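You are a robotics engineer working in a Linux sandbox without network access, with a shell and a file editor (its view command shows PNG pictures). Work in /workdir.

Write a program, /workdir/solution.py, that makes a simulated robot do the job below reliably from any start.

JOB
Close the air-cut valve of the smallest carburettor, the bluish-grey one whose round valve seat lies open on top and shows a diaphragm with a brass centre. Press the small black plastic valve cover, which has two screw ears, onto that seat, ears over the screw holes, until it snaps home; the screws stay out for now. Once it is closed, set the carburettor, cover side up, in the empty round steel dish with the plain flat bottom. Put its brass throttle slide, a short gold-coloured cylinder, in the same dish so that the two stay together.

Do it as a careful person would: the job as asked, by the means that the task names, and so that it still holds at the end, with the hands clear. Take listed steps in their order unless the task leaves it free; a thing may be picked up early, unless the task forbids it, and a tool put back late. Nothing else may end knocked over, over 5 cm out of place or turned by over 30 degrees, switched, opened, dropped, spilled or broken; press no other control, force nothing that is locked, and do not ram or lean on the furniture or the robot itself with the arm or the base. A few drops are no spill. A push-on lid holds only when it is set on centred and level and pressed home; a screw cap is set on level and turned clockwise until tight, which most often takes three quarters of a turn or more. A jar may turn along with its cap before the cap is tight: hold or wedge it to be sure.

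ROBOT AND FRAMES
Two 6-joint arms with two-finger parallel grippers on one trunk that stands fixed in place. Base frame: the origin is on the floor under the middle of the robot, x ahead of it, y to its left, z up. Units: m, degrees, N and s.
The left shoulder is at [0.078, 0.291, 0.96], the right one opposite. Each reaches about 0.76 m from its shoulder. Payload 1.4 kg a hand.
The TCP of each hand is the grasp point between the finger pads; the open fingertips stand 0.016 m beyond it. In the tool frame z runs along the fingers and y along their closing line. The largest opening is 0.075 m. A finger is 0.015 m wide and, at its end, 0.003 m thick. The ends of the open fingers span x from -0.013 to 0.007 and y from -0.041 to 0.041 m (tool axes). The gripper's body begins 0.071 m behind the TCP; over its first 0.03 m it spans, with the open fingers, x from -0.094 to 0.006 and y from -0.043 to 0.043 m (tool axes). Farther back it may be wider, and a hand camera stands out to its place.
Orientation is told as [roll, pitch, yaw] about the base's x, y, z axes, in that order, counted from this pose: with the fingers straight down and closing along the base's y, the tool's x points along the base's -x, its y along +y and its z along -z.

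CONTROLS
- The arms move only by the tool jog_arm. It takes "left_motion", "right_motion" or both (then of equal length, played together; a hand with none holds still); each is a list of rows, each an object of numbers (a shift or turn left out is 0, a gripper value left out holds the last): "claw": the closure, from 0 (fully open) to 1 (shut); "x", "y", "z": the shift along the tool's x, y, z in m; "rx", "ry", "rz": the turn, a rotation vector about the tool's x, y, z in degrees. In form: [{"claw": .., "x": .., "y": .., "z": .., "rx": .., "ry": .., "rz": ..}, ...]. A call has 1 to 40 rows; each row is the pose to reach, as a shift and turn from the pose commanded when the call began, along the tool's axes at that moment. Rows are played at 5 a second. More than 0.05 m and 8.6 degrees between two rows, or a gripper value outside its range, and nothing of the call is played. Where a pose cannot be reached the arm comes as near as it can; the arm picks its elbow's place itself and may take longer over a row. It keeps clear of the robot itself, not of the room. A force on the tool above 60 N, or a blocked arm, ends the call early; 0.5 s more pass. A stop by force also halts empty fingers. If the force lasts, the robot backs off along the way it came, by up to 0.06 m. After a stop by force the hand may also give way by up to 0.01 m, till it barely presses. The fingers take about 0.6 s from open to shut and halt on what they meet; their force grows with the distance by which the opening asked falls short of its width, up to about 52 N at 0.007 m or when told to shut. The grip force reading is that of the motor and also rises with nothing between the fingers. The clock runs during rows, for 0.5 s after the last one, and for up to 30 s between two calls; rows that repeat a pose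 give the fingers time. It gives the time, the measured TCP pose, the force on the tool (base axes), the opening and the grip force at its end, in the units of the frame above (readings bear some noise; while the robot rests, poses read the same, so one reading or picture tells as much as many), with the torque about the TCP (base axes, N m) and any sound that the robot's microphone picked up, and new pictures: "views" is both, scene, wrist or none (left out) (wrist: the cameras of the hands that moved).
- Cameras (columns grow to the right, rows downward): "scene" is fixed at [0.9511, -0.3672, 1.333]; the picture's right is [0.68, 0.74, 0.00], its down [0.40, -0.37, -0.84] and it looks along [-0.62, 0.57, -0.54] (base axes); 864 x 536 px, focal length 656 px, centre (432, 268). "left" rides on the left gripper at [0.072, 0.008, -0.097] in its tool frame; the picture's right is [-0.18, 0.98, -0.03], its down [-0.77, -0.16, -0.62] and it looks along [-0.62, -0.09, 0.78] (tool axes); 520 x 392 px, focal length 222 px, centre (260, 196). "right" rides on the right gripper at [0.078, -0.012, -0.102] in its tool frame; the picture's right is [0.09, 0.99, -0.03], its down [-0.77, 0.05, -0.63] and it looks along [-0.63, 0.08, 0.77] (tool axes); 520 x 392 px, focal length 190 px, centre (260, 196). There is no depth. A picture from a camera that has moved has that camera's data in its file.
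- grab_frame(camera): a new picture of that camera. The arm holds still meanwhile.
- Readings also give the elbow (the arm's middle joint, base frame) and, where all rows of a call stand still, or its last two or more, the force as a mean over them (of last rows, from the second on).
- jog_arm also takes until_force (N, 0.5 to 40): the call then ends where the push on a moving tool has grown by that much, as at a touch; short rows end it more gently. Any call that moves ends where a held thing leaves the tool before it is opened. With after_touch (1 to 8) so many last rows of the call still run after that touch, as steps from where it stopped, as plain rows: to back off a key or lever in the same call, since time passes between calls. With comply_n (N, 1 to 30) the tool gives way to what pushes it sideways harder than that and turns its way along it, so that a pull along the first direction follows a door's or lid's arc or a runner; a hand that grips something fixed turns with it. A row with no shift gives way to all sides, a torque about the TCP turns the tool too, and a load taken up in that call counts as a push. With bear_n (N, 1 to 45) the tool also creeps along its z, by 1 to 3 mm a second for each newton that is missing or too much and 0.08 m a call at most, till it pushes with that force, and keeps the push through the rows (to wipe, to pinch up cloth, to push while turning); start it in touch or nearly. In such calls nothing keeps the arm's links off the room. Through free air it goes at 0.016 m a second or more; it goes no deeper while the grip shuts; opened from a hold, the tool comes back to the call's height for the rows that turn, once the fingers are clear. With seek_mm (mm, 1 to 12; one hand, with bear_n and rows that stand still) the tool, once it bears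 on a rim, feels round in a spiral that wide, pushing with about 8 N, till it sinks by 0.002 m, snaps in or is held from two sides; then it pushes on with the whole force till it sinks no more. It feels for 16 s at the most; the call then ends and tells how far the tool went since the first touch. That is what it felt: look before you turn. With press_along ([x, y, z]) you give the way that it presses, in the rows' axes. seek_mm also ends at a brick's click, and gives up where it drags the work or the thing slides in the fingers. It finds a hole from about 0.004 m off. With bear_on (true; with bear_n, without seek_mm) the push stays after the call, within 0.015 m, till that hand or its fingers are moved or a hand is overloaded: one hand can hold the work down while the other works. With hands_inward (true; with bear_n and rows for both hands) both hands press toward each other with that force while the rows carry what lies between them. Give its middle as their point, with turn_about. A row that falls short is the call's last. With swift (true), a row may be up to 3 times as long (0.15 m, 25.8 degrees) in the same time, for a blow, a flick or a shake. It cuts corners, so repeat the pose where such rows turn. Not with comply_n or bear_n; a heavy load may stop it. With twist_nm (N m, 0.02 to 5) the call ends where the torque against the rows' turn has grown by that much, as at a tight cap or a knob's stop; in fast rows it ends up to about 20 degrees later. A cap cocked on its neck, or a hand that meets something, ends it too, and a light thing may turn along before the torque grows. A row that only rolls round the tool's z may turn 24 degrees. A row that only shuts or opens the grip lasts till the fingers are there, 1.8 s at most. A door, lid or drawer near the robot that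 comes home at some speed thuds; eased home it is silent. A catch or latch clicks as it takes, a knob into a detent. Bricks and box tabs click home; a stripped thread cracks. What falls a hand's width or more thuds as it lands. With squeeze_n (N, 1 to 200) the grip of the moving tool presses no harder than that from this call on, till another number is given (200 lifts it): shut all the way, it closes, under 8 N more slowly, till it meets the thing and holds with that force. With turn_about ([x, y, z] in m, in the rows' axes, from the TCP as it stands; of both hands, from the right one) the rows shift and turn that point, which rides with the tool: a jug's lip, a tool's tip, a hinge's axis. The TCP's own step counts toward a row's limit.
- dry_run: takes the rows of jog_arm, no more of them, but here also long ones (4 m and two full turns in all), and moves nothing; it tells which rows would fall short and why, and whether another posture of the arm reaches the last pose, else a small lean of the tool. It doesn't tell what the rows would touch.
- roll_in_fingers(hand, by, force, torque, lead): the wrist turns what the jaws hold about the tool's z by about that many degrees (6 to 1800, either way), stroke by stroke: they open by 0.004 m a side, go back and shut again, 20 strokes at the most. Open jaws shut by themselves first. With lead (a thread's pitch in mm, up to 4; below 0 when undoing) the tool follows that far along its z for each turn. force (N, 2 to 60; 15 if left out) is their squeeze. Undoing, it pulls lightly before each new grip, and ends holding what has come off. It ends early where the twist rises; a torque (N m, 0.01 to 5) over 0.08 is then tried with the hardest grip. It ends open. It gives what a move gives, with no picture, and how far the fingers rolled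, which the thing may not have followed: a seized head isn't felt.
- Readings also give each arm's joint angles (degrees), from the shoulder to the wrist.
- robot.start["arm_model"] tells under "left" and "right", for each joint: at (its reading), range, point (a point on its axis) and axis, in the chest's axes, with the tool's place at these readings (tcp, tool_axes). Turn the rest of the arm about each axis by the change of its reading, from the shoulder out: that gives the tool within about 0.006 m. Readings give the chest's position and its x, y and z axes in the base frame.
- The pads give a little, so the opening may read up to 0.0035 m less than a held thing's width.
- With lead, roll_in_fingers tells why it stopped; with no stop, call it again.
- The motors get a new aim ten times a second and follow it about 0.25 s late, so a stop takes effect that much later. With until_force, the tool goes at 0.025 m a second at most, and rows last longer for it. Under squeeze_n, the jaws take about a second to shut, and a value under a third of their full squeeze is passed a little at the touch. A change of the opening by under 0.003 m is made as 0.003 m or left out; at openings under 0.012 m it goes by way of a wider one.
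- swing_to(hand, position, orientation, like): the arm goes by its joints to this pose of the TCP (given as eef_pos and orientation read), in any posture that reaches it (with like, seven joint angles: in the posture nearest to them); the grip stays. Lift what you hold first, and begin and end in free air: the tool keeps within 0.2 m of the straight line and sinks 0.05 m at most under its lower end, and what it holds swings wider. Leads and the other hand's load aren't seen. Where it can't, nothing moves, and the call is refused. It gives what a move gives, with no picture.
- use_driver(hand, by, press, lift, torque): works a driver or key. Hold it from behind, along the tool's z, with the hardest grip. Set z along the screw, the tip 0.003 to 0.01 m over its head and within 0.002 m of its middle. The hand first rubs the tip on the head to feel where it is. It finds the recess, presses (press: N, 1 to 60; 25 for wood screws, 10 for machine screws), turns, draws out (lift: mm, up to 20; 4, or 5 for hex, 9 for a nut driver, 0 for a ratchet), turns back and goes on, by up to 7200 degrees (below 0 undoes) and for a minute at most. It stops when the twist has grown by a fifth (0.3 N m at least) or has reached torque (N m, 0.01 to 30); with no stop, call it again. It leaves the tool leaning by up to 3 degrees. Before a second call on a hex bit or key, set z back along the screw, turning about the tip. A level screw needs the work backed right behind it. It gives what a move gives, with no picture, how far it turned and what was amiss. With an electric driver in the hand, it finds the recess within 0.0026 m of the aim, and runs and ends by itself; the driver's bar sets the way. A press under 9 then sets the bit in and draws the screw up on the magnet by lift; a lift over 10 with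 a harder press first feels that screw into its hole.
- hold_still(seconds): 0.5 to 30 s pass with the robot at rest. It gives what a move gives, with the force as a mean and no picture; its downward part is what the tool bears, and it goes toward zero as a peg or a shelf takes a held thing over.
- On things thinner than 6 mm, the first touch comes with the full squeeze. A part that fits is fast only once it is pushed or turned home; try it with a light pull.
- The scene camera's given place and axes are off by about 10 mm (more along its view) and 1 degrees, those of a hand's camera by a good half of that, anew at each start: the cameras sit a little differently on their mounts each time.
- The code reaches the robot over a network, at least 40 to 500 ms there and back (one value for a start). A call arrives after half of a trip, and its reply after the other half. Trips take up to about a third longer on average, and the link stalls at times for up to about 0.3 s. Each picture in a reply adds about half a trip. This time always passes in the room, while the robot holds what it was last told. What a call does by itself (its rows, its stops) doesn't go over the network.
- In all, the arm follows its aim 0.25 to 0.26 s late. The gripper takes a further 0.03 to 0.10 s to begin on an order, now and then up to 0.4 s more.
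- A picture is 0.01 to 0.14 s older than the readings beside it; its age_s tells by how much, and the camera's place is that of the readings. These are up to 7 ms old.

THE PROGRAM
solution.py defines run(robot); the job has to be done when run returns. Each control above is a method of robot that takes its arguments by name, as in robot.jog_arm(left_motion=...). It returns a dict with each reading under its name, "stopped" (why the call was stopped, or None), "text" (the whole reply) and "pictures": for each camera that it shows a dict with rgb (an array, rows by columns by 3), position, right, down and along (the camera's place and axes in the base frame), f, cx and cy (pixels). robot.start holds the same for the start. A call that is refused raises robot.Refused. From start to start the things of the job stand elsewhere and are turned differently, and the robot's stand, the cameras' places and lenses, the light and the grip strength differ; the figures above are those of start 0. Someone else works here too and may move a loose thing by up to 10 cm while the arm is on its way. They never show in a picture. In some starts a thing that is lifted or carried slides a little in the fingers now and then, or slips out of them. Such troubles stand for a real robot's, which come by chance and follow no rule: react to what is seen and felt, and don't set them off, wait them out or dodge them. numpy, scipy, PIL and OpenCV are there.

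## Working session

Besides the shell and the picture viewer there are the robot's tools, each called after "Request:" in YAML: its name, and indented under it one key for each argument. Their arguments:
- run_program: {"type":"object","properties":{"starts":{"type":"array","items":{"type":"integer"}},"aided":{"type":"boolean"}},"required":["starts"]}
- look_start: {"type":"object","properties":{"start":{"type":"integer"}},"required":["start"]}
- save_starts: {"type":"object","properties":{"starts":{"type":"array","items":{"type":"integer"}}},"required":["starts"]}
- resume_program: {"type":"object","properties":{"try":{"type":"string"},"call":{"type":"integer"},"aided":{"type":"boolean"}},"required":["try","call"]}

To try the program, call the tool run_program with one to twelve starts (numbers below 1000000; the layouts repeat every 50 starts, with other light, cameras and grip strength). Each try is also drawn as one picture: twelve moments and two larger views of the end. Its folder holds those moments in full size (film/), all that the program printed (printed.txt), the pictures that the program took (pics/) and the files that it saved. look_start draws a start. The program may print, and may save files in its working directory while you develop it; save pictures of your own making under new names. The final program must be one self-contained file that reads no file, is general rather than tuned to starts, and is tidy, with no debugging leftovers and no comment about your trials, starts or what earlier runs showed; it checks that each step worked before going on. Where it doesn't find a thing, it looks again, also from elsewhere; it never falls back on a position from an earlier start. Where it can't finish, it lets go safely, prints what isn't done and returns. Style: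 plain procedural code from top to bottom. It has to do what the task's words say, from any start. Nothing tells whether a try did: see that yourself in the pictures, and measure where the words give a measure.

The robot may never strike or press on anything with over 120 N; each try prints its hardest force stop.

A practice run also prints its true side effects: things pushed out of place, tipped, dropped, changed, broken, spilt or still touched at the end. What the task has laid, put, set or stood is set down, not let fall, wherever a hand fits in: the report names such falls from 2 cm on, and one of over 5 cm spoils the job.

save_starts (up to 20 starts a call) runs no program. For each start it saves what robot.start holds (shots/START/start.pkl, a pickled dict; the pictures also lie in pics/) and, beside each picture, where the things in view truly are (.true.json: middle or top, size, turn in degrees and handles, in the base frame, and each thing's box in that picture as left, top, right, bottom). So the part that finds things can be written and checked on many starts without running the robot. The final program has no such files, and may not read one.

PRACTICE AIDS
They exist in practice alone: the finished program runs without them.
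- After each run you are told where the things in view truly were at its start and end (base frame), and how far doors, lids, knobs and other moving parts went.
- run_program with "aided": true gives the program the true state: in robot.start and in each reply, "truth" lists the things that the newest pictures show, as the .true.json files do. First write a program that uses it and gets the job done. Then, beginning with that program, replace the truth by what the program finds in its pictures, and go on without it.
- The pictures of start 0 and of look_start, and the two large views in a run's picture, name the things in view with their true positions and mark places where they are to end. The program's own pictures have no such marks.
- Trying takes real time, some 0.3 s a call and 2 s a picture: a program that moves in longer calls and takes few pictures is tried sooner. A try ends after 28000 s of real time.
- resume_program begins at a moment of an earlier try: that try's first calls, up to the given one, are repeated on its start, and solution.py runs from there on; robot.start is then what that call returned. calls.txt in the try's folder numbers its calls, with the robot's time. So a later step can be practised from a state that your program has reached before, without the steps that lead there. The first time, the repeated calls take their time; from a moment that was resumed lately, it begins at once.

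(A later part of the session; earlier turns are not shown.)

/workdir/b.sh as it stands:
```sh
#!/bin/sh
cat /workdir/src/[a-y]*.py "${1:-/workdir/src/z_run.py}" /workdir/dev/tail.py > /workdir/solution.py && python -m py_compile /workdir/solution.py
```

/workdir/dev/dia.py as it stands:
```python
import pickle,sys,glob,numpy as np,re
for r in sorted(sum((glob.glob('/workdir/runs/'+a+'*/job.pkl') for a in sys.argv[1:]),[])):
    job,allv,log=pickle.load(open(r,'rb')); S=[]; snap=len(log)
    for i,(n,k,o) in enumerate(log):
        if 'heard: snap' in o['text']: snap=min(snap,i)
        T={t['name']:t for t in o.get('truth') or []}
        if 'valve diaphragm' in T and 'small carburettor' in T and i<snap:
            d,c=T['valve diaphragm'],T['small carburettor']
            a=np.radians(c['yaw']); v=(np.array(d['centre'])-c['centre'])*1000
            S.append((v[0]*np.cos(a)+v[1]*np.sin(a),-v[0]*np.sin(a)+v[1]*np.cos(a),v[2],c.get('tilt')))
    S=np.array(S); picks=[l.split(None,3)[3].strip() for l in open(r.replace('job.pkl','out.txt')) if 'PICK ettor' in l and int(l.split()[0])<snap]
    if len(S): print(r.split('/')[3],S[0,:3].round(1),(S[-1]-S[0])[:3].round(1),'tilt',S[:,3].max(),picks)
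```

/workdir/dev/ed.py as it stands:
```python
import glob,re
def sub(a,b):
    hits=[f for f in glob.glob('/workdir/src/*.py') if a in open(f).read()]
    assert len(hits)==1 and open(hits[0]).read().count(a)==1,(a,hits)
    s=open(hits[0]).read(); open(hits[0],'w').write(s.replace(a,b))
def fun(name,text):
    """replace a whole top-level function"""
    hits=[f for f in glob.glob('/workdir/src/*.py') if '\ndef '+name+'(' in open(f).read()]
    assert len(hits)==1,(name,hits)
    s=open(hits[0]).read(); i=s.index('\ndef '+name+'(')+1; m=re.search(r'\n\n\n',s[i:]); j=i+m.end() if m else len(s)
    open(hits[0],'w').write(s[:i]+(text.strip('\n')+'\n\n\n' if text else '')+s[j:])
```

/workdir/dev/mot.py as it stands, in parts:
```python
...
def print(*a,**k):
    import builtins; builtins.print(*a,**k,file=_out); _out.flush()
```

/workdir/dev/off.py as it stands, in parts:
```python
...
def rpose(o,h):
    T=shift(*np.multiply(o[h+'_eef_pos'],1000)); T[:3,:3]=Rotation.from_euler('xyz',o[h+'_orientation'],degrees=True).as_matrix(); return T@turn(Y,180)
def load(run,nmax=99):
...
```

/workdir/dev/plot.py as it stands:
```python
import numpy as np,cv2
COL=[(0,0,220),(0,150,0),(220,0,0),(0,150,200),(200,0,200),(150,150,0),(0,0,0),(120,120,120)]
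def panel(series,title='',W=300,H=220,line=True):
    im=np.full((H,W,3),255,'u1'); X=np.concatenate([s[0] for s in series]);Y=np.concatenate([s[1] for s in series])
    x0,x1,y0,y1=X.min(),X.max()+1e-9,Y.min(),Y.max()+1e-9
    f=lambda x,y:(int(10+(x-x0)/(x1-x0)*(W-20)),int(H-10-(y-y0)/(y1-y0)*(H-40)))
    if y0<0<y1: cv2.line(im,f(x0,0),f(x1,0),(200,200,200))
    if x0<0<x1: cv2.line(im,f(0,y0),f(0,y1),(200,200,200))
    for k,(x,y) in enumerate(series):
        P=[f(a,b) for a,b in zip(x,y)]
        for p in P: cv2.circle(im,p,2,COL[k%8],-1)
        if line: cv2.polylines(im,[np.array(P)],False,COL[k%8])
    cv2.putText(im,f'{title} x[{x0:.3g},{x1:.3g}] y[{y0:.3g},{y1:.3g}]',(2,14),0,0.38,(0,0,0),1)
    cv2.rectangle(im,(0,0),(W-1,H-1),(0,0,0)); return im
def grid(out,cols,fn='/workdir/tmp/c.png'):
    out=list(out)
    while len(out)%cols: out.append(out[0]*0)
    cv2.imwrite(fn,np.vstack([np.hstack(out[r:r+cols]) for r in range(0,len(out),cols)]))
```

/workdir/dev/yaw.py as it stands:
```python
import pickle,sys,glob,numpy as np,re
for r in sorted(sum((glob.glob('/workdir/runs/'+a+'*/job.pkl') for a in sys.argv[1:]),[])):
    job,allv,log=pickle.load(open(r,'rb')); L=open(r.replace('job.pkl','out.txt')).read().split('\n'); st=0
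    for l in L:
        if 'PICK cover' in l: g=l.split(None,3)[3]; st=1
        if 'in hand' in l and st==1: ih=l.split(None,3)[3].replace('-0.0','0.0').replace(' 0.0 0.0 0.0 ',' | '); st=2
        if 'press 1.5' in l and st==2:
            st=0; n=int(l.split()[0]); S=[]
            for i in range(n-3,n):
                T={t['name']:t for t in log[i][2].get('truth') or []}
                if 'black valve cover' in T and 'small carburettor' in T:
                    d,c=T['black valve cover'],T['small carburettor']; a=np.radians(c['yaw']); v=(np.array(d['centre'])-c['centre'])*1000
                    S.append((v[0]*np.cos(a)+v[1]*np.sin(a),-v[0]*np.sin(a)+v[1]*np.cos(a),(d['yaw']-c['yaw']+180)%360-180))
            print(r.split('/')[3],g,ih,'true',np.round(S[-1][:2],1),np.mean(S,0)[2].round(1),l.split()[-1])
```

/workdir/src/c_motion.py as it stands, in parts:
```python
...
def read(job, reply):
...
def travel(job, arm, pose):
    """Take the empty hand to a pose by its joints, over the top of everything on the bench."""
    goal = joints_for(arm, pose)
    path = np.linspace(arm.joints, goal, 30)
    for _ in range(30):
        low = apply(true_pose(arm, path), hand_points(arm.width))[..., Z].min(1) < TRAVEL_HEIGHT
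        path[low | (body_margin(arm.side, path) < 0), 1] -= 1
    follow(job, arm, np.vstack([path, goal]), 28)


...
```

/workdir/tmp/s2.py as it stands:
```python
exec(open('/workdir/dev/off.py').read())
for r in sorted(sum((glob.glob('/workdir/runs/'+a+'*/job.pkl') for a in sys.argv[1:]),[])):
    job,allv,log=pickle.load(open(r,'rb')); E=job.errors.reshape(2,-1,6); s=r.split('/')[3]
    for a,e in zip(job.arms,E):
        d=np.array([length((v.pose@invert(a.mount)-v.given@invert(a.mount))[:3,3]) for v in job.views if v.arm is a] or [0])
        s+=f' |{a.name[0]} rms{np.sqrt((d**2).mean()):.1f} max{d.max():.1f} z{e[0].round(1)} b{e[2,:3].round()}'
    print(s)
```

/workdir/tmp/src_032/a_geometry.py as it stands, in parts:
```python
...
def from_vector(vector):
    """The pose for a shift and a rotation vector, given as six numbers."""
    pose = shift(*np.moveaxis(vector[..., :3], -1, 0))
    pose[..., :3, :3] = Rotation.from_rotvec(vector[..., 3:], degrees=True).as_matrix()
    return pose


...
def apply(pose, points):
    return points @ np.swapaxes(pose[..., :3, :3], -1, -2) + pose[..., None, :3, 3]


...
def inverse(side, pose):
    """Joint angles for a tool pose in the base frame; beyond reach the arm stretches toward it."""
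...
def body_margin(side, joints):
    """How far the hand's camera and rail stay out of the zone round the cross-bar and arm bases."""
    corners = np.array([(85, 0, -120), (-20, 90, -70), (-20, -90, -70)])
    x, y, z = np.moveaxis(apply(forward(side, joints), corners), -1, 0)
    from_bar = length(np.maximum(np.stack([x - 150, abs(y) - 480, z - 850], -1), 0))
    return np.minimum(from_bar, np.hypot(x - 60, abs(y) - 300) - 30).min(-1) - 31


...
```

View /workdir/runs/033_start24/film.png

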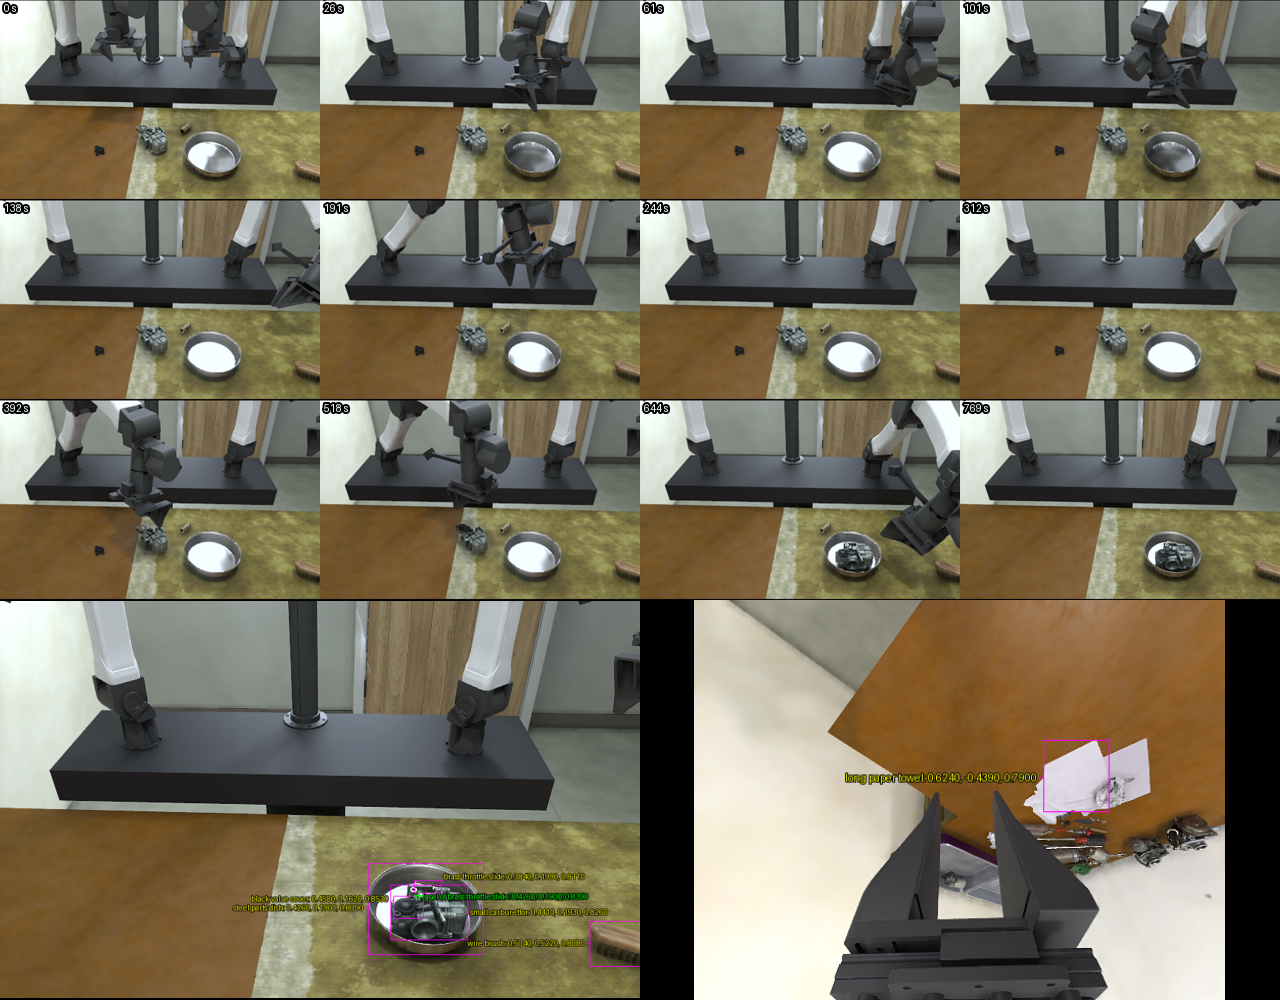

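```bash
cd /workdir && cat > tmp/u13.py <<'E'
exec(open('/workdir/dev/off.py').read())
job,allv,log=pickle.load(open(f'/workdir/runs/033_start24/job.pkl','rb'))
n,k,o=log[26]; P0=rpose([l[2] for l in log[:26] if 'left_eef_pos' in l[2]][-1],'left')
for i,r in enumerate(k['left_motion']):
    P=P0@from_vector(np.array([r[a]*(1000 if len(a)==1 else 1) for a in ('x','y','z','rx','ry','rz')])); q=inverse(1,P)
    print(i+1,q.round(),P[:3,3].round(),apply(P,np.array([(85,0,-120),(-20,90,-70),(-20,-90,-70),(-95,0,-70)])).round().tolist(),body_margin(1,q).round())
print(o['text'][:400])
E
python tmp/u13.py; grep -h "robot's body\|meet" runs/*/out.txt | grep ">>" | cut -c1-200; grep -l "meet" runs/*/out.txt
```

```text
1 [ 28. -28. 133.  33.  19. -61.] [300. 326. 924.] [[225.0, 250.0, 1026.0], [189.0, 358.0, 933.0], [338.0, 344.0, 1032.0], [272.0, 426.0, 981.0]] 61.0
2 [ 28. -28. 133.  34.  18. -60.] [299. 326. 925.] [[223.0, 249.0, 1026.0], [189.0, 360.0, 935.0], [338.0, 341.0, 1033.0], [273.0, 425.0, 984.0]] 62.0
3 [ 27. -29. 133.  34.  18. -56.] [297. 324. 924.] [[216.0, 249.0, 1021.0], [189.0, 364.0, 935.0], [336.0, 332.0, 1033.0], [276.0, 422.0, 987.0]] 62.0
4 [ 26. -29. 133.  34.  17. -51.] [293. 322. 923.] [[206.0, 248.0, 1015.0], [189.0, 371.0, 935.0], [333.0, 321.0, 1032.0], [281.0, 418.0, 991.0]] 63.0
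5 [ 25. -30. 133.  34.  17. -46.] [290. 321. 921.] [[195.0, 250.0, 1009.0], [191.0, 378.0, 936.0], [328.0, 309.0, 1030.0], [286.0, 413.0, 995.0]] 64.0
6 [ 24. -30. 133.  34.  16. -41.] [287. 320. 920.] [[186.0, 252.0, 1003.0], [193.0, 384.0, 938.0], [323.0, 299.0, 1028.0], [290.0, 407.0, 999.0]] 67.0
7 [ 23. -31. 133.  34.  15. -36.] [284. 319. 919.] [[176.0, 256.0, 997.0], [196.0, 391.0, 940.0], [317.0, 289.0, 1026.0], [294.0, 402.0, 1003.0]] 63.0
8 [ 22. -31. 133.  35.  15. -31.] [281. 319. 918.] [[168.0, 262.0, 991.0], [199.0, 397.0, 943.0], [310.0, 280.0, 1023.0], [297.0, 395.0, 1007.0]] 54.0
9 [ 21. -31. 133.  35.  14. -26.] [279. 319. 917.] [[160.0, 268.0, 987.0], [204.0, 402.0, 946.0], [303.0, 272.0, 1020.0], [301.0, 388.0, 1010.0]] 44.0
10 [ 20. -32. 133.  35.  14. -21.] [277. 320. 916.] [[153.0, 275.0, 982.0], [209.0, 407.0, 950.0], [296.0, 264.0, 1016.0], [304.0, 381.0, 1013.0]] 35.0
11 [ 19. -32. 133.  35.  13. -15.] [275. 321. 916.] [[147.0, 283.0, 978.0], [214.0, 412.0, 954.0], [288.0, 258.0, 1012.0], [306.0, 374.0, 1016.0]] 28.0
12 [ 18. -33. 133.  35.  12. -10.] [273. 322. 915.] [[142.0, 292.0, 975.0], [220.0, 416.0, 959.0], [280.0, 253.0, 1008.0], [308.0, 366.0, 1019.0]] 22.0
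13 [ 17. -33. 133.  35.  12.  -5.] [272. 323. 915.] [[138.0, 302.0, 973.0], [227.0, 418.0, 964.0], [272.0, 249.0, 1004.0], [309.0, 358.0, 1022.0]] 17.0
14 [ 15. -34. 133.  35.  11.   0.] [271. 325. 916.] [[135.0, 312.0, 971.0], [234.0, 421.0, 970.0], [263.0, 245.0, 999.0], [310.0, 350.0, 1024.0]] 15.0
15 [ 14. -34. 133.  36.  11.   5.] [270. 327. 916.] [[134.0, 322.0, 970.0], [242.0, 422.0, 976.0], [255.0, 243.0, 995.0], [311.0, 342.0, 1026.0]] 16.0
16 [ 13. -35. 133.  36.  10.  10.] [270. 329. 917.] [[133.0, 333.0, 970.0], [249.0, 422.0, 982.0], [247.0, 242.0, 991.0], [310.0, 333.0, 1028.0]] 19.0
17 [ 12. -35. 133.  36.   9.  16.] [270. 330. 918.] [[134.0, 343.0, 970.0], [257.0, 421.0, 988.0], [239.0, 242.0, 986.0], [310.0, 325.0, 1029.0]] 24.0
18 [ 11. -36. 133.  36.   9.  21.] [271. 332. 919.] [[135.0, 354.0, 971.0], [265.0, 419.0, 995.0], [231.0, 243.0, 982.0], [309.0, 317.0, 1030.0]] 31.0
19 [ 10. -36. 133.  36.   8.  26.] [272. 334. 921.] [[138.0, 364.0, 974.0], [272.0, 417.0, 1002.0], [224.0, 245.0, 978.0], [307.0, 309.0, 1031.0]] 40.0
20 [  9. -37. 133.  36.   8.  31.] [273. 335. 923.] [[142.0, 374.0, 977.0], [280.0, 413.0, 1009.0], [217.0, 248.0, 974.0], [305.0, 301.0, 1031.0]] 49.0
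21 [  8. -37. 133.  37.   7.  36.] [275. 337. 925.] [[147.0, 383.0, 980.0], [287.0, 408.0, 1016.0], [211.0, 251.0, 971.0], [302.0, 293.0, 1032.0]] 59.0
22 [  7. -38. 133.  37.   6.  41.] [277. 338. 928.] [[152.0, 392.0, 985.0], [294.0, 402.0, 1022.0], [205.0, 256.0, 968.0], [299.0, 286.0, 1031.0]] 69.0
23 [  6. -38. 133.  37.   6.  47.] [279. 339. 931.] [[159.0, 400.0, 990.0], [301.0, 396.0, 1029.0], [200.0, 261.0, 965.0], [295.0, 279.0, 1031.0]] 79.0
24 [  5. -39. 133.  37.   5.  52.] [281. 339. 934.] [[166.0, 407.0, 996.0], [307.0, 388.0, 1035.0], [196.0, 266.0, 963.0], [291.0, 272.0, 1030.0]] 79.0
25 [  4. -39. 133.  37.   5.  57.] [284. 339. 937.] [[175.0, 412.0, 1003.0], [313.0, 379.0, 1042.0], [192.0, 273.0, 961.0], [287.0, 266.0, 1029.0]] 74.0
26 [  3. -40. 133.  37.   4.  62.] [287. 339. 940.] [[183.0, 417.0, 1010.0], [317.0, 370.0, 1048.0], [189.0, 279.0, 960.0], [283.0, 260.0, 1028.0]] 70.0
27 [  2. -40. 133.  38.   3.  67.] [290. 338. 944.] [[192.0, 421.0, 1018.0], [322.0, 360.0, 1053.0], [187.0, 286.0, 959.0], [278.0, 255.0, 1026.0]] 67.0
28 [  1. -41. 133.  38.   3.  73.] [293. 337. 948.] [[202.0, 423.0, 1026.0], [325.0, 350.0, 1058.0], [186.0, 293.0, 959.0], [273.0, 250.0, 1025.0]] 65.0
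29 [  0. -41. 133.  38.   3.  76.] [295. 337. 951.] [[208.0, 424.0, 1032.0], [327.0, 342.0, 1062.0], [186.0, 298.0, 959.0], [269.0, 247.0, 1024.0]] 65.0
30 [ -0. -41. 133.  38.   2.  78.] [296. 336. 952.] [[212.0, 424.0, 1035.0], [328.0, 338.0, 1063.0], [186.0, 300.0, 959.0], [268.0, 246.0, 1023.0]] 65.0
31 [ -0. -41. 133.  38.   2.  78.] [296. 336. 952.] [[212.0, 424.0, 1035.0], [328.0, 338.0, 1063.0], [186.0, 300.0, 959.0], [268.0, 246.0, 1023.0]] 65.0
t: 80.1
left_eef_pos: [0.2767, 0.3204, 0.9154]
left_orientation: [-22.3, -26.9, 36.3]
left_wrist_force: [0.3, 0.9, 0.2]
left_wrist_torque: [-0.03, 0.0, 0.02]
left_gripper_width: 0.0748
left_grasp_force: 0.1
left_joint angles: [-19.1, -32.8, 0.0, 147.2, 33.9, 76.1, 15.7]
left_elbow: [-0.056, 0.2597, 1.1821]
left hand out of reach, approached as far as the arm can: row 12 (row 12: the arm would meet
284    >> jog_arm None ["left hand out of reach, approached as far as the arm can: row 4 (row 4: the arm would meet the robot's body; short by 0.004 m and 0.0 degrees)"]
353    >> jog_arm None ["left hand out of reach, approached as far as the arm can: row 13 (row 13: the arm would meet the robot's body; short by 0.01 m and 1.0 degrees)"]
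11    >> dry_run None ["left hand would fall short: row 3 (row 3: the arm would meet the robot's body; short by 0.015 m and 1.0 degrees; no clear posture reaches the last pose from here; it does with 
24    >> dry_run None ["left hand would fall short: row 3 (row 3: the arm would meet the robot's body; short by 0.049 m and 6.0 degrees; no clear posture reaches the last pose from here; it does with 
25    >> dry_run None ["left hand would fall short: row 3 (row 3: the arm would meet the robot's body; short by 0.02 m and 3.0 degrees; no clear posture reaches the last pose from here)"]
43    >> dry_run None ["left hand would fall short: row 3 (row 3: the arm would meet the robot's body; short by 0.028 m and 3.0 degrees; no clear posture reaches the last pose from here; it does with 
56    >> dry_run None ["left hand would fall short: row 3 (row 3: the arm would meet the robot's body; short by 0.066 m and 7.0 degrees; no clear posture reaches the last pose from here; it does with 
61    >> dry_run None ["left hand would fall short: row 3 (row 3: the arm would meet the robot's body; short by 0.077 m and 5.0 degrees; no clear posture reaches the last pose from here; it does with 
68    >> dry_run None ["left hand would fall short: row 3 (row 3: the arm would meet the robot's body; short by 0.016 m and 1.0 degrees; no clear posture reaches the last pose from here; it does with 
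69    >> dry_run None ["left hand would fall short: row 3 (row 3: the arm would meet the robot's body; short by 0.081 m and 8.0 degrees; no clear posture reaches the last pose from here)"]
73    >> dry_run None ["left hand would fall short: row 3 (row 3: the arm would meet the robot's body; short by 0.054 m and 18.0 degrees; no clear posture reaches the last pose from here; it does with
74    >> dry_run None ["left hand would fall short: row 3 (row 3: the arm would meet the robot's body; short by 0.004 m and 0.0 degrees; no clear posture reaches the last pose from here; it does with 
83    >> dry_run None ["left hand would fall short: row 3 (row 3: the arm would meet the robot's body; short by 0.028 m and 9.0 degrees; no clear posture reaches the last pose from here)"]
90    >> dry_run None ["left hand would fall short: row 3 (row 3: the arm would meet the robot's body; short by 0.011 m and 1.0 degrees; no clear posture reaches the last pose from here; it does with 
95    >> dry_run None ["left hand would fall short: row 3 (row 3: the arm would meet the robot's body; short by 0.022 m and 9.0 degrees; no clear posture reaches the last pose from here; it does with 
103    >> dry_run None ["left hand would fall short: row 3 (row 3: the arm would meet the robot's body; short by 0.015 m and 2.0 degrees; no clear posture reaches the last pose from here; it does with
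112    >> dry_run None ["left hand would fall short: row 3 (row 3: the arm would meet the robot's body; short by 0.108 m and 17.0 degrees; no clear posture reaches the last pose from here; it does wit
114    >> dry_run None ["left hand would fall short: row 3 (row 3: the arm would meet the robot's body; short by 0.024 m and 6.0 degrees; no clear posture reaches the last pose from here)"]
119    >> dry_run None ["left hand would fall short: row 3 (row 3: the arm would meet the robot's body; short by 0.045 m and 4.0 degrees; no clear posture reaches the last pose from here; it does with
126    >> dry_run None ["left hand would fall short: row 3 (row 3: the arm would meet the robot's body; short by 0.016 m and 2.0 degrees; no clear posture reaches the last pose from here; it does with
131    >> dry_run None ["left hand would fall short: row 3 (row 3: the arm would meet the robot's body; short by 0.034 m and 4.0 degrees; no clear posture reaches the last pose from here; it does with
140    >> dry_run None ["right hand would fall short: row 3 (row 3: the arm would meet the robot's body; short by 0.02 m and 2.0 degrees; no clear posture reaches the last pose from here; it does with
148    >> dry_run None ["right hand would fall short: row 3 (row 3: the arm would meet the robot's body; short by 0.053 m and 5.0 degrees; no clear posture reaches the last pose from here; it does wit
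153    >> dry_run None ["right hand would fall short: row 3 (row 3: the arm would meet the robot's body; short by 0.038 m and 3.0 degrees; no clear posture reaches the last pose from here; it does wit
161    >> dry_run None ["right hand would fall short: row 3 (row 3: the arm would meet the robot's body; short by 0.021 m and 6.0 degrees; no clear posture reaches the last pose from here; it does wit
176    >> dry_run None ["right hand would fall short: row 3 (row 3: the arm would meet the robot's body; short by 0.039 m and 5.0 degrees; no clear posture reaches the last pose from here; it does wit
180    >> dry_run None ["right hand would fall short: row 3 (row 3: the arm would meet the robot's body; short by 0.022 m and 5.0 degrees; no clear posture reaches the last pose from here; it does wit
198    >> dry_run None ["right hand would fall short: row 3 (row 3: the arm would meet the robot's body; short by 0.003 m and 0.0 degrees; no clear posture reaches the last pose from here; it does wit
205    >> dry_run None ["right hand would fall short: row 3 (row 3: the arm would meet the robot's body; short by 0.028 m and 3.0 degrees; no clear posture reaches the last pose from here; it does wit
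213    >> dry_run None ["right hand would fall short: row 3 (row 3: the arm would meet the robot's body; short by 0.038 m and 8.0 degrees; no clear posture reaches the last pose from here; it does wit
232    >> dry_run None ["right hand would fall short: row 3 (row 3: the arm would meet the robot's body; short by 0.013 m and 3.0 degrees; no clear posture reaches the last pose from here; it does wit
243    >> dry_run None ["right hand would fall short: row 3 (row 3: the arm would meet the robot's body; short by 0.097 m and 8.0 degrees; no clear posture reaches the last pose from here)"]
247    >> dry_run None ["right hand would fall short: row 3 (row 3: the arm would meet the robot's body; short by 0.028 m and 9.0 degrees; no clear posture reaches the last pose from here; it does wit
252    >> dry_run None ["right hand would fall short: row 3 (row 3: the arm would meet the robot's body; short by 0.009 m and 1.0 degrees; no clear posture reaches the last pose from here; it does wit
266    >> dry_run None ["right hand would fall short: row 3 (row 3: the arm would meet the robot's body; short by 0.026 m and 11.0 degrees; no clear posture reaches the last pose from here; it does wi
12    >> jog_arm None ["left hand out of reach, approached as far as the arm can: row 13 (row 13: the arm would meet the robot's body; short by 0.004 m and 7.0 degrees)"]
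240    >> jog_arm None ["left hand out of reach, approached as far as the arm can: row 6 (row 6: the arm would meet the robot's body; short by 0.007 m and 0.0 degrees)"]
26    >> jog_arm None ["left hand out of reach, approached as far as the arm can: row 12 (row 12: the arm would meet the robot's body; short by 0.002 m and 6.0 degrees)"]
runs/024_start6/out.txt
runs/025_start18/out.txt
runs/026_start22/out.txt
runs/027_start22/out.txt
runs/033_start24/out.txt
```

```bash
cd /workdir && python - <<'E'
import sys; sys.path.insert(0,'dev')
from ed import *
sub("np.hypot(x - 60, abs(y) - 300) - 30)","np.hypot(x - 60, abs(y) - 300) - 65)")
sub("""        path[low | (body_margin(arm.side, path) < 0), 1] -= 1
""","""        path[low, 1] -= 1
        path[body_margin(arm.side, path) < 0, 2] -= 1
""")
E
./b.sh; python - <<'E'
import pickle
L=pickle.load(open('/workdir/tmp/layouts.pkl','rb')); print(type(L),len(L)); 
k=list(L)[0] if isinstance(L,dict) else 0; print(k,L[k])
E
```

```text
<class 'dict'> 40
0 {'carb': (659.0, 21.0, 163.0), 'dish': (616.0, 284.0, 144.0), 'slide': (542.0, 17.0, 140.0)}
```

Request:
run_program:
  starts: [33,34,35,38,89,63]
  aided: true

```text
start 33: the program ran to its end; ended at 704 s after 220 calls; force stops 0; side effects: none; picture: runs/034_start33/film.png
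truly, at the start (base frame, m): small carburettor middle [0.44, -0.11, 0.802], turned 3.0 degrees; steel parts dish middle [0.439, 0.21, 0.8], turned 16.0 degrees; brass throttle slide middle [0.367, 0.082, 0.787], turned 141.0 degrees; valve diaphragm middle [0.458, -0.141, 0.824]; wire brush middle [0.522, 0.455, 0.799], turned -78.0 degrees; black valve cover middle [0.508, -0.201, 0.783], turned -71.0 degrees
truly, at the end (base frame, m): small carburettor middle [0.455, 0.212, 0.816], turned 1.0 degrees; steel parts dish middle [0.439, 0.21, 0.8], turned 16.0 degrees; brass throttle slide middle [0.396, 0.222, 0.801], turned -104.0 degrees; wire brush middle [0.522, 0.455, 0.799], turned -78.0 degrees; black valve cover middle [0.472, 0.182, 0.844], turned -1.0 degrees
truly, parts that move: parts scale tare button slides from 0 (shut) to 2 (open) mm: -0 at the start, -0 to -0 on the way, -0 at the end
Done

start 34: the program ran to its end; ended at 811 s after 291 calls; force stops 0; side effects: none; picture: runs/034_start34/film.png
truly, at the start (base frame, m): small carburettor middle [0.631, -0.097, 0.806], turned -15.0 degrees; steel parts dish middle [0.666, 0.102, 0.803], turned 101.0 degrees; brass throttle slide middle [0.53, 0.005, 0.791], turned -75.0 degrees; valve diaphragm middle [0.638, -0.132, 0.827]; black valve cover middle [0.634, -0.239, 0.787], turned -98.0 degrees
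truly, at the end (base frame, m): small carburettor middle [0.677, 0.094, 0.82], turned -40.0 degrees; steel parts dish middle [0.666, 0.102, 0.803], turned 101.0 degrees; brass throttle slide middle [0.652, 0.144, 0.805], turned 19.0 degrees
Done

start 35: the program ran to its end; ended at 724 s after 257 calls; force stops 0; side effects: none; picture: runs/034_start35/film.png
truly, at the start (base frame, m): small carburettor middle [0.413, 0.06, 0.794], turned 37.0 degrees; steel parts dish middle [0.482, 0.249, 0.791], turned 96.0 degrees; brass throttle slide middle [0.349, 0.192, 0.779], turned -175.0 degrees; valve diaphragm middle [0.445, 0.045, 0.815]; black valve cover middle [0.473, -0.125, 0.775], turned -98.0 degrees; wire brush middle [0.578, 0.442, 0.791], turned -74.0 degrees
truly, at the end (base frame, m): small carburettor middle [0.497, 0.251, 0.808], turned 0.0 degrees; steel parts dish middle [0.482, 0.249, 0.791], turned 96.0 degrees; brass throttle slide middle [0.44, 0.264, 0.793], turned 75.0 degrees; black valve cover middle [0.513, 0.22, 0.835], turned -1.0 degrees; valve diaphragm middle [0.514, 0.219, 0.829]; wire brush middle [0.578, 0.442, 0.791], turned -74.0 degrees
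Done

start 38: the program ran to its end; ended at 660 s after 222 calls; force stops 0; side effects: none; picture: runs/034_start38/film.png
truly, at the start (base frame, m): small carburettor middle [0.39, -0.14, 0.795], turned -3.0 degrees; steel parts dish middle [0.417, 0.171, 0.793], turned 92.0 degrees; brass throttle slide middle [0.401, 0.038, 0.78], turned -88.0 degrees; valve diaphragm middle [0.404, -0.172, 0.816]; black valve cover middle [0.455, -0.227, 0.776], turned -70.0 degrees; wire brush middle [0.532, 0.342, 0.792], turned -55.0 degrees
truly, at the end (base frame, m): small carburettor middle [0.354, 0.177, 0.809], turned -80.0 degrees; steel parts dish middle [0.35, 0.19, 0.793], turned 94.0 degrees; brass throttle slide middle [0.347, 0.238, 0.794], turned -4.0 degrees; black valve cover middle [0.326, 0.155, 0.836], turned -81.0 degrees; wire brush middle [0.532, 0.342, 0.792], turned -55.0 degrees
truly, parts that move: parts scale tare button slides from 0 (shut) to 2 (open) mm: -0 at the start, -0 to -0 on the way, -0 at the end; dark starter shaft turns from 0 (shut) to 360 (open) degrees: -0 at the start, -0 to -0 on the way, -0 at the end
Done

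start 89: the program ran to its end; ended at 852 s after 282 calls; force stops 0; side effects: none; picture: runs/034_start89/film.png
truly, at the start (base frame, m): small carburettor middle [0.638, -0.117, 0.81], turned -68.0 degrees; steel parts dish middle [0.621, 0.148, 0.808], turned 130.0 degrees; brass throttle slide middle [0.517, -0.074, 0.795], turned 19.0 degrees; valve diaphragm middle [0.614, -0.144, 0.831]
truly, at the end (base frame, m): small carburettor middle [0.633, 0.153, 0.824], turned 20.0 degrees; steel parts dish middle [0.62, 0.148, 0.808], turned 131.0 degrees; brass throttle slide middle [0.578, 0.133, 0.809], turned -70.0 degrees
Done

start 63: the program ran to its end; ended at 1019 s after 338 calls; force stops 0; side effects: none; picture: runs/034_start63/film.png
truly, at the start (base frame, m): small carburettor middle [0.46, 0.031, 0.796], turned 31.0 degrees; steel parts dish middle [0.414, 0.286, 0.793], turned -11.0 degrees; brass throttle slide middle [0.355, 0.131, 0.781], turned -162.0 degrees; wire brush middle [0.567, 0.387, 0.792], turned -89.0 degrees; valve diaphragm middle [0.49, 0.012, 0.817]; black valve cover middle [0.427, -0.157, 0.776], turned -74.0 degrees; long paper towel middle [0.665, -0.476, 0.774], its own corners [[0.57, -0.4, 0.772], [0.558, -0.499, 0.772], [0.759, -0.508, 0.774], [0.688, -0.413, 0.775]], 100% lying open; small float bowl middle [0.682, 0.366, 0.784], turned 10.0 degrees
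truly, at the end (base frame, m): small carburettor middle [0.429, 0.294, 0.81], turned 21.0 degrees; steel parts dish middle [0.414, 0.286, 0.793], turned -11.0 degrees; brass throttle slide middle [0.372, 0.294, 0.794], turned 81.0 degrees; black valve cover middle [0.455, 0.271, 0.837], turned 21.0 degrees; wire brush middle [0.567, 0.387, 0.792], turned -89.0 degrees
truly, parts that move: parts scale tare button slides from 0 (shut) to 2 (open) mm: -0 at the start, -0 to -0 on the way, -0 at the end; choke lever turns from 0 (shut) to 50 (open) degrees: 0 at the start, 0 to 0 on the way, 0 at the end; throttle drum turns from 0 (shut) to 75 (open) degrees: -0 at the start, -0 to -0 on the way, -0 at the end
Setback: the valve cover didn't snap home
Done
```

```bash
cd /workdir; python tmp/s2.py 034 | cut -c1-170; sed -n 1,75p runs/034_start63/out.txt | cut -c1-150; python dev/yaw.py 034; python dev/dia.py 034
```

```text
034_start33 |l rms0.6 max1.1 z[ 0.4  0.6 -0.  -4.7 -0.8 -0.3] b[-2. -2.  5.] |r rms0.7 max1.4 z[-0.6  0.4  0.3 -1.7 -1.3 -3.3] b[ 0. -0.  6.]
034_start34 |l rms0.6 max1.0 z[-0.1  0.2  0.2 -1.5 -0.6 -1.2] b[-1.  0. -1.] |r rms0.5 max0.8 z[ 0.1  0.6 -0.1 -1.9  2.2 -1.5] b[-2. -0. -1.]
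034_start35 |l rms0.6 max1.3 z[ 0.   0.7 -0.6  1.4 -0.4  0.5] b[ 0. -0. 10.] |r rms0.8 max1.3 z[ 0.1  0.4 -0.1 -0.9  0.9  0.4] b[ 0. -0. 10.]
034_start38 |l rms0.6 max1.1 z[-0.   0.9  0.1 -0.8 -0.8 -1. ] b[0. 0. 9.] |r rms0.7 max1.3 z[-0.1  0.2 -0.2 -0.4 -1.3  1.6] b[ 0. -1.  8.]
034_start63 |l rms0.5 max2.2 z[ 1.1  0.4  0.2  1.9 -2.   0.8] b[-0.  2.  7.] |r rms0.6 max1.3 z[ 0.1  0.4 -0.1 -6.4 -0.2  2.8] b[-1.  1. 13.]
034_start89 |l rms0.8 max2.0 z[ 0.8  0.7 -0.   4.5 -0.9 -3. ] b[ 0.  0. -4.] |r rms0.5 max1.0 z[-0.2  0.2 -0.3  1.5 -2.  -1. ] b[-1. -0. -6.]
55 overview
96 inspect dish 0.70 (413 288 0) moved 0.9
101 inspect ettor 0.78 (459 33 31) moved 0.1
105 inspect cover 0.88 (422 -155 -74) moved 1.3
109 inspect slide 0.69 (354 133 16) moved 1.3
109 PICK ettor left w34 h0 l37
113  confirm ettor 0.55 (0.9 0.9 -2.7) 0.77 (0.2 0.1 0.0) D 0.47/4 0.77/0 jump (-0.2 0.2 0.4) n260
118  held (-0.1 0.0 0.9 -0.0 -0.3 0.0) w33.7 bend69
124  set_down (376.0 -44.0 -102.4) z0 from z20 load3.2 w33.7
130   press 3 (-128.1 11.7 -48.2 -0.0 0.4 -133.0) bend89 False
131  let_go w33.8 (-1.9 -1.4 -1.6 -0.2 0.0 -0.2)
138 inspect ettor 0.78 (374 -43 -102) moved 1.2
138 PICK cover right w24 h116 l0
144  confirm cover 0.86 (0.5 0.6 0.2) 0.01 (9.3 9.3 -6.7) D 0.36/0 0.76/0 jump (0.2 0.6 0.1) n276
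149  held (0.1 -0.0 0.4 0.0 -0.2 0.5) w24.7 bend63
154  in hand 0.63 (-0.6 0.2 -0.0 0.0 0.0 -0.0) w24.7
157  confirm ettor 0.67 (0.1 -1.5 -1.5) 0.27 (4.8 4.8 -7.1) D 0.58/1 0.76/0 jump (0.3 -0.0 0.2) n414
161   press 1.5 (-0.9 0.6 -0.8 0.1 0.2 -0.0) bend67 False
162   press 4 (-0.7 0.8 -0.9 0.2 0.2 -0.2) bend68 False
163   press 8 (-0.7 0.8 -1.0 0.2 0.2 -0.2) bend68 False
168   press 1.5 (-0.3 0.4 -0.6 0.2 0.1 3.4) bend67 False
169   press 4 (-0.3 0.4 -0.7 0.2 0.1 3.4) bend67 False
170   press 8 (-0.2 0.6 -0.8 0.2 0.0 3.4) bend67 False
175   press 1.5 (-1.0 0.9 -0.7 0.1 0.1 -3.4) bend68 False
176   press 4 (-1.0 0.9 -0.7 0.1 0.1 -3.4) bend68 False
177   press 8 (-1.1 1.1 -0.8 0.1 0.1 -3.3) bend68 False
182   press 1.5 (0.9 1.5 -0.5 0.3 0.1 0.1) bend68 False
183   press 4 (0.8 1.7 -0.5 0.3 0.2 0.0) bend68 False
184   press 8 (1.0 1.8 -0.7 0.4 0.1 -0.0) bend68 False
188   press 1.5 (-0.9 1.4 -0.5 -0.1 -0.1 -0.2) bend67 False
189   press 4 (-0.7 1.8 -0.6 0.1 -0.1 -0.2) bend67 False
190   press 8 (-0.5 1.9 -0.7 0.1 -0.2 -0.3) bend67 False
196   press 1.5 (-1.4 -1.4 -0.5 0.1 0.0 -0.1) bend67 False
197   press 4 (-1.5 -1.3 -0.6 0.1 0.0 -0.1) bend67 False
198   press 8 (0.5 -2.3 -1.6 -0.0 -0.4 -0.1) bend68 False
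199 !! TROUBLE press_cover the valve cover didn't snap home
201  set_down (272.0 -52.0 -43.0) z0 from z63 load0.0 w24.7
204  let_go w24.5 (-0.2 0.3 -0.3 0.1 -0.4 0.5)
214 inspect dish 0.68 (413 288 0) moved 0.3
218 inspect ettor 0.76 (375 -42 -101) moved 2.1
222 inspect cover 0.91 (271 -51 -39) moved 0.5
226 inspect slide 0.69 (353 134 19) moved 0.8
226 PICK cover right w24 h116 l10
232  confirm cover 0.89 (0.1 0.1 0.1) 0.47 (1.1 -0.8 5.1) D 0.29/6 0.76/0 jump (-0.6 -0.1 -0.1) n199
238  held (0.1 -0.3 0.2 -0.0 0.2 0.1) w24.5 bend99
242  in hand 0.64 (-0.0 -0.8 -0.0 -0.0 -0.0 -0.0) w24.5
245  confirm ettor 0.68 (-0.1 -0.2 -0.1) 0.38 (0.1 0.0 -0.3) D 0.56/1 0.76/0 jump (0.1 -0.2 0.2) n397
251    >> jog_arm None ['heard: snap']
251   press 1.5 (0.1 0.0 -0.1 0.1 -0.0 -0.1) bend81 True
252   press 4 (0.1 -0.1 -0.0 -0.0 -0.1 -0.1) bend81 True
253  let_go w24.5 
262 inspect dish 0.66 (412 289 0) moved 1.2
266 inspect ettor* 0.79 (375 -42 -101) moved 0.7
266 PICK ettor left w34 h0 l45
270  confirm ettor 0.58 (-0.1 -3.3 -3.7) 0.53 (-0.3 0.2 -0.1) D 0.01/126 0.70/1 jump (-0.5 -0.0 0.2) n244
276  held (0.5 0.1 0.2 0.2 -0.0 -0.1) w33.7 bend94
283  confirm dish 0.60 (0.6 -1.4 0.0) 0.56 (1.5 -1.1 0.0) D 0.60/1 0.56/1 jump (-0.3 -0.4 -0.6) n276
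283  set_down (425.4 296.2 20.0) z14 from z57 load3.3 w33.7
290   press 3 (-358.8 6.4 -34.5 -0.4 0.1 123.1) bend136 True
291  let_go w34.0 (-0.5 1.5 -2.1 -0.1 0.1 0.5)
298 inspect dish 0.69 (413 288 0) moved 1.1
302 inspect ettor* 0.77 (425 297 20) moved 1.0
302 PICK slide left w16 h0 l0
306  confirm slide 0.63 (0.8 -0.7 -6.3) 0.02 (9.1 8.6 -20.0) D 0.51/1 0.68/1 jump (-0.3 -0.1 -0.2) n413
311  held (0.9 0.1 -0.5 0.3 0.0 -0.1) w16.0 bend92
317  confirm dish 0.64 (0.1 0.2 0.0) 0.57 (0.8 0.0 0.0) D 0.64/0 0.57/0 jump (0.1 -0.5 -0.1) n401
317  set_down (369.7 295.4 -99.2) z16 from z70 load0.0 w16.0
320  let_go w15.8 (-0.4 -0.4 -2.1 -0.3 0.1 -0.1)
327 inspect dish 0.65 (413 288 0) moved 0.5
331 inspect ettor* 0.73 (427 297 21) moved 1.7
335 inspect slide 1.07 (370 296 -98) moved 1.2
338 cpu 169 sim 1019 MB 546
034_start33 right w24 h116 l10 0.65 (-0.1 -1.0 | 0.0) w23.8 true [ 16.9 -30.6] 0.0 True
034_start34 right w24 h-64 l0 0.72 (-0.2 -0.4 | 0.0) w24.6 true [ 17.8 -30.1] 0.0 True
034_start35 right w24 h116 l0 0.66 (0.2 -1.2 | 0.0) w23.7 true [ 15.9 -30. ] 0.0 True
034_start38 right w24 h116 l0 0.64 (-0.4 -0.9 | 0.0) w24.4 true [ 16.6 -30.2] -1.0 True
034_start63 right w24 h116 l0 0.63 (-0.6 0.2 | 0.0) w24.7 true [ 18.  -31.9] -1.3 False
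034_start63 right w24 h116 l10 0.64 (0.0 -0.8 | 0.0) w24.5 true [ 15.9 -31.4] 0.0 True
034_start89 right w24 h-64 l0 0.70 (-0.9 | 0.0 0.0) w24.3 true [ 16.3 -31. ] 0.0 True
034_start33 [ 16.4 -31.9  22. ] [0.6 1.3 0. ] tilt 0.0 []
034_start34 [ 15.8 -32.   21. ] [1.1 1.4 0. ] tilt 2.0 ['right w34 h0 l45']
034_start35 [ 16.5 -31.2  21. ] [0.4 1.  0. ] tilt 1.0 ['left w34 h0 l37']
034_start38 [ 15.7 -31.2  21. ] [0. 0. 0.] tilt 0.0 []
034_start63 [ 15.9 -31.7  21. ] [ 0.2 -0.6  0. ] tilt 3.0 ['left w34 h0 l37']
034_start89 [ 16.  -32.4  21. ] [0.3 1.3 0. ] tilt 5.0 ['right w66 h90 l43']
```

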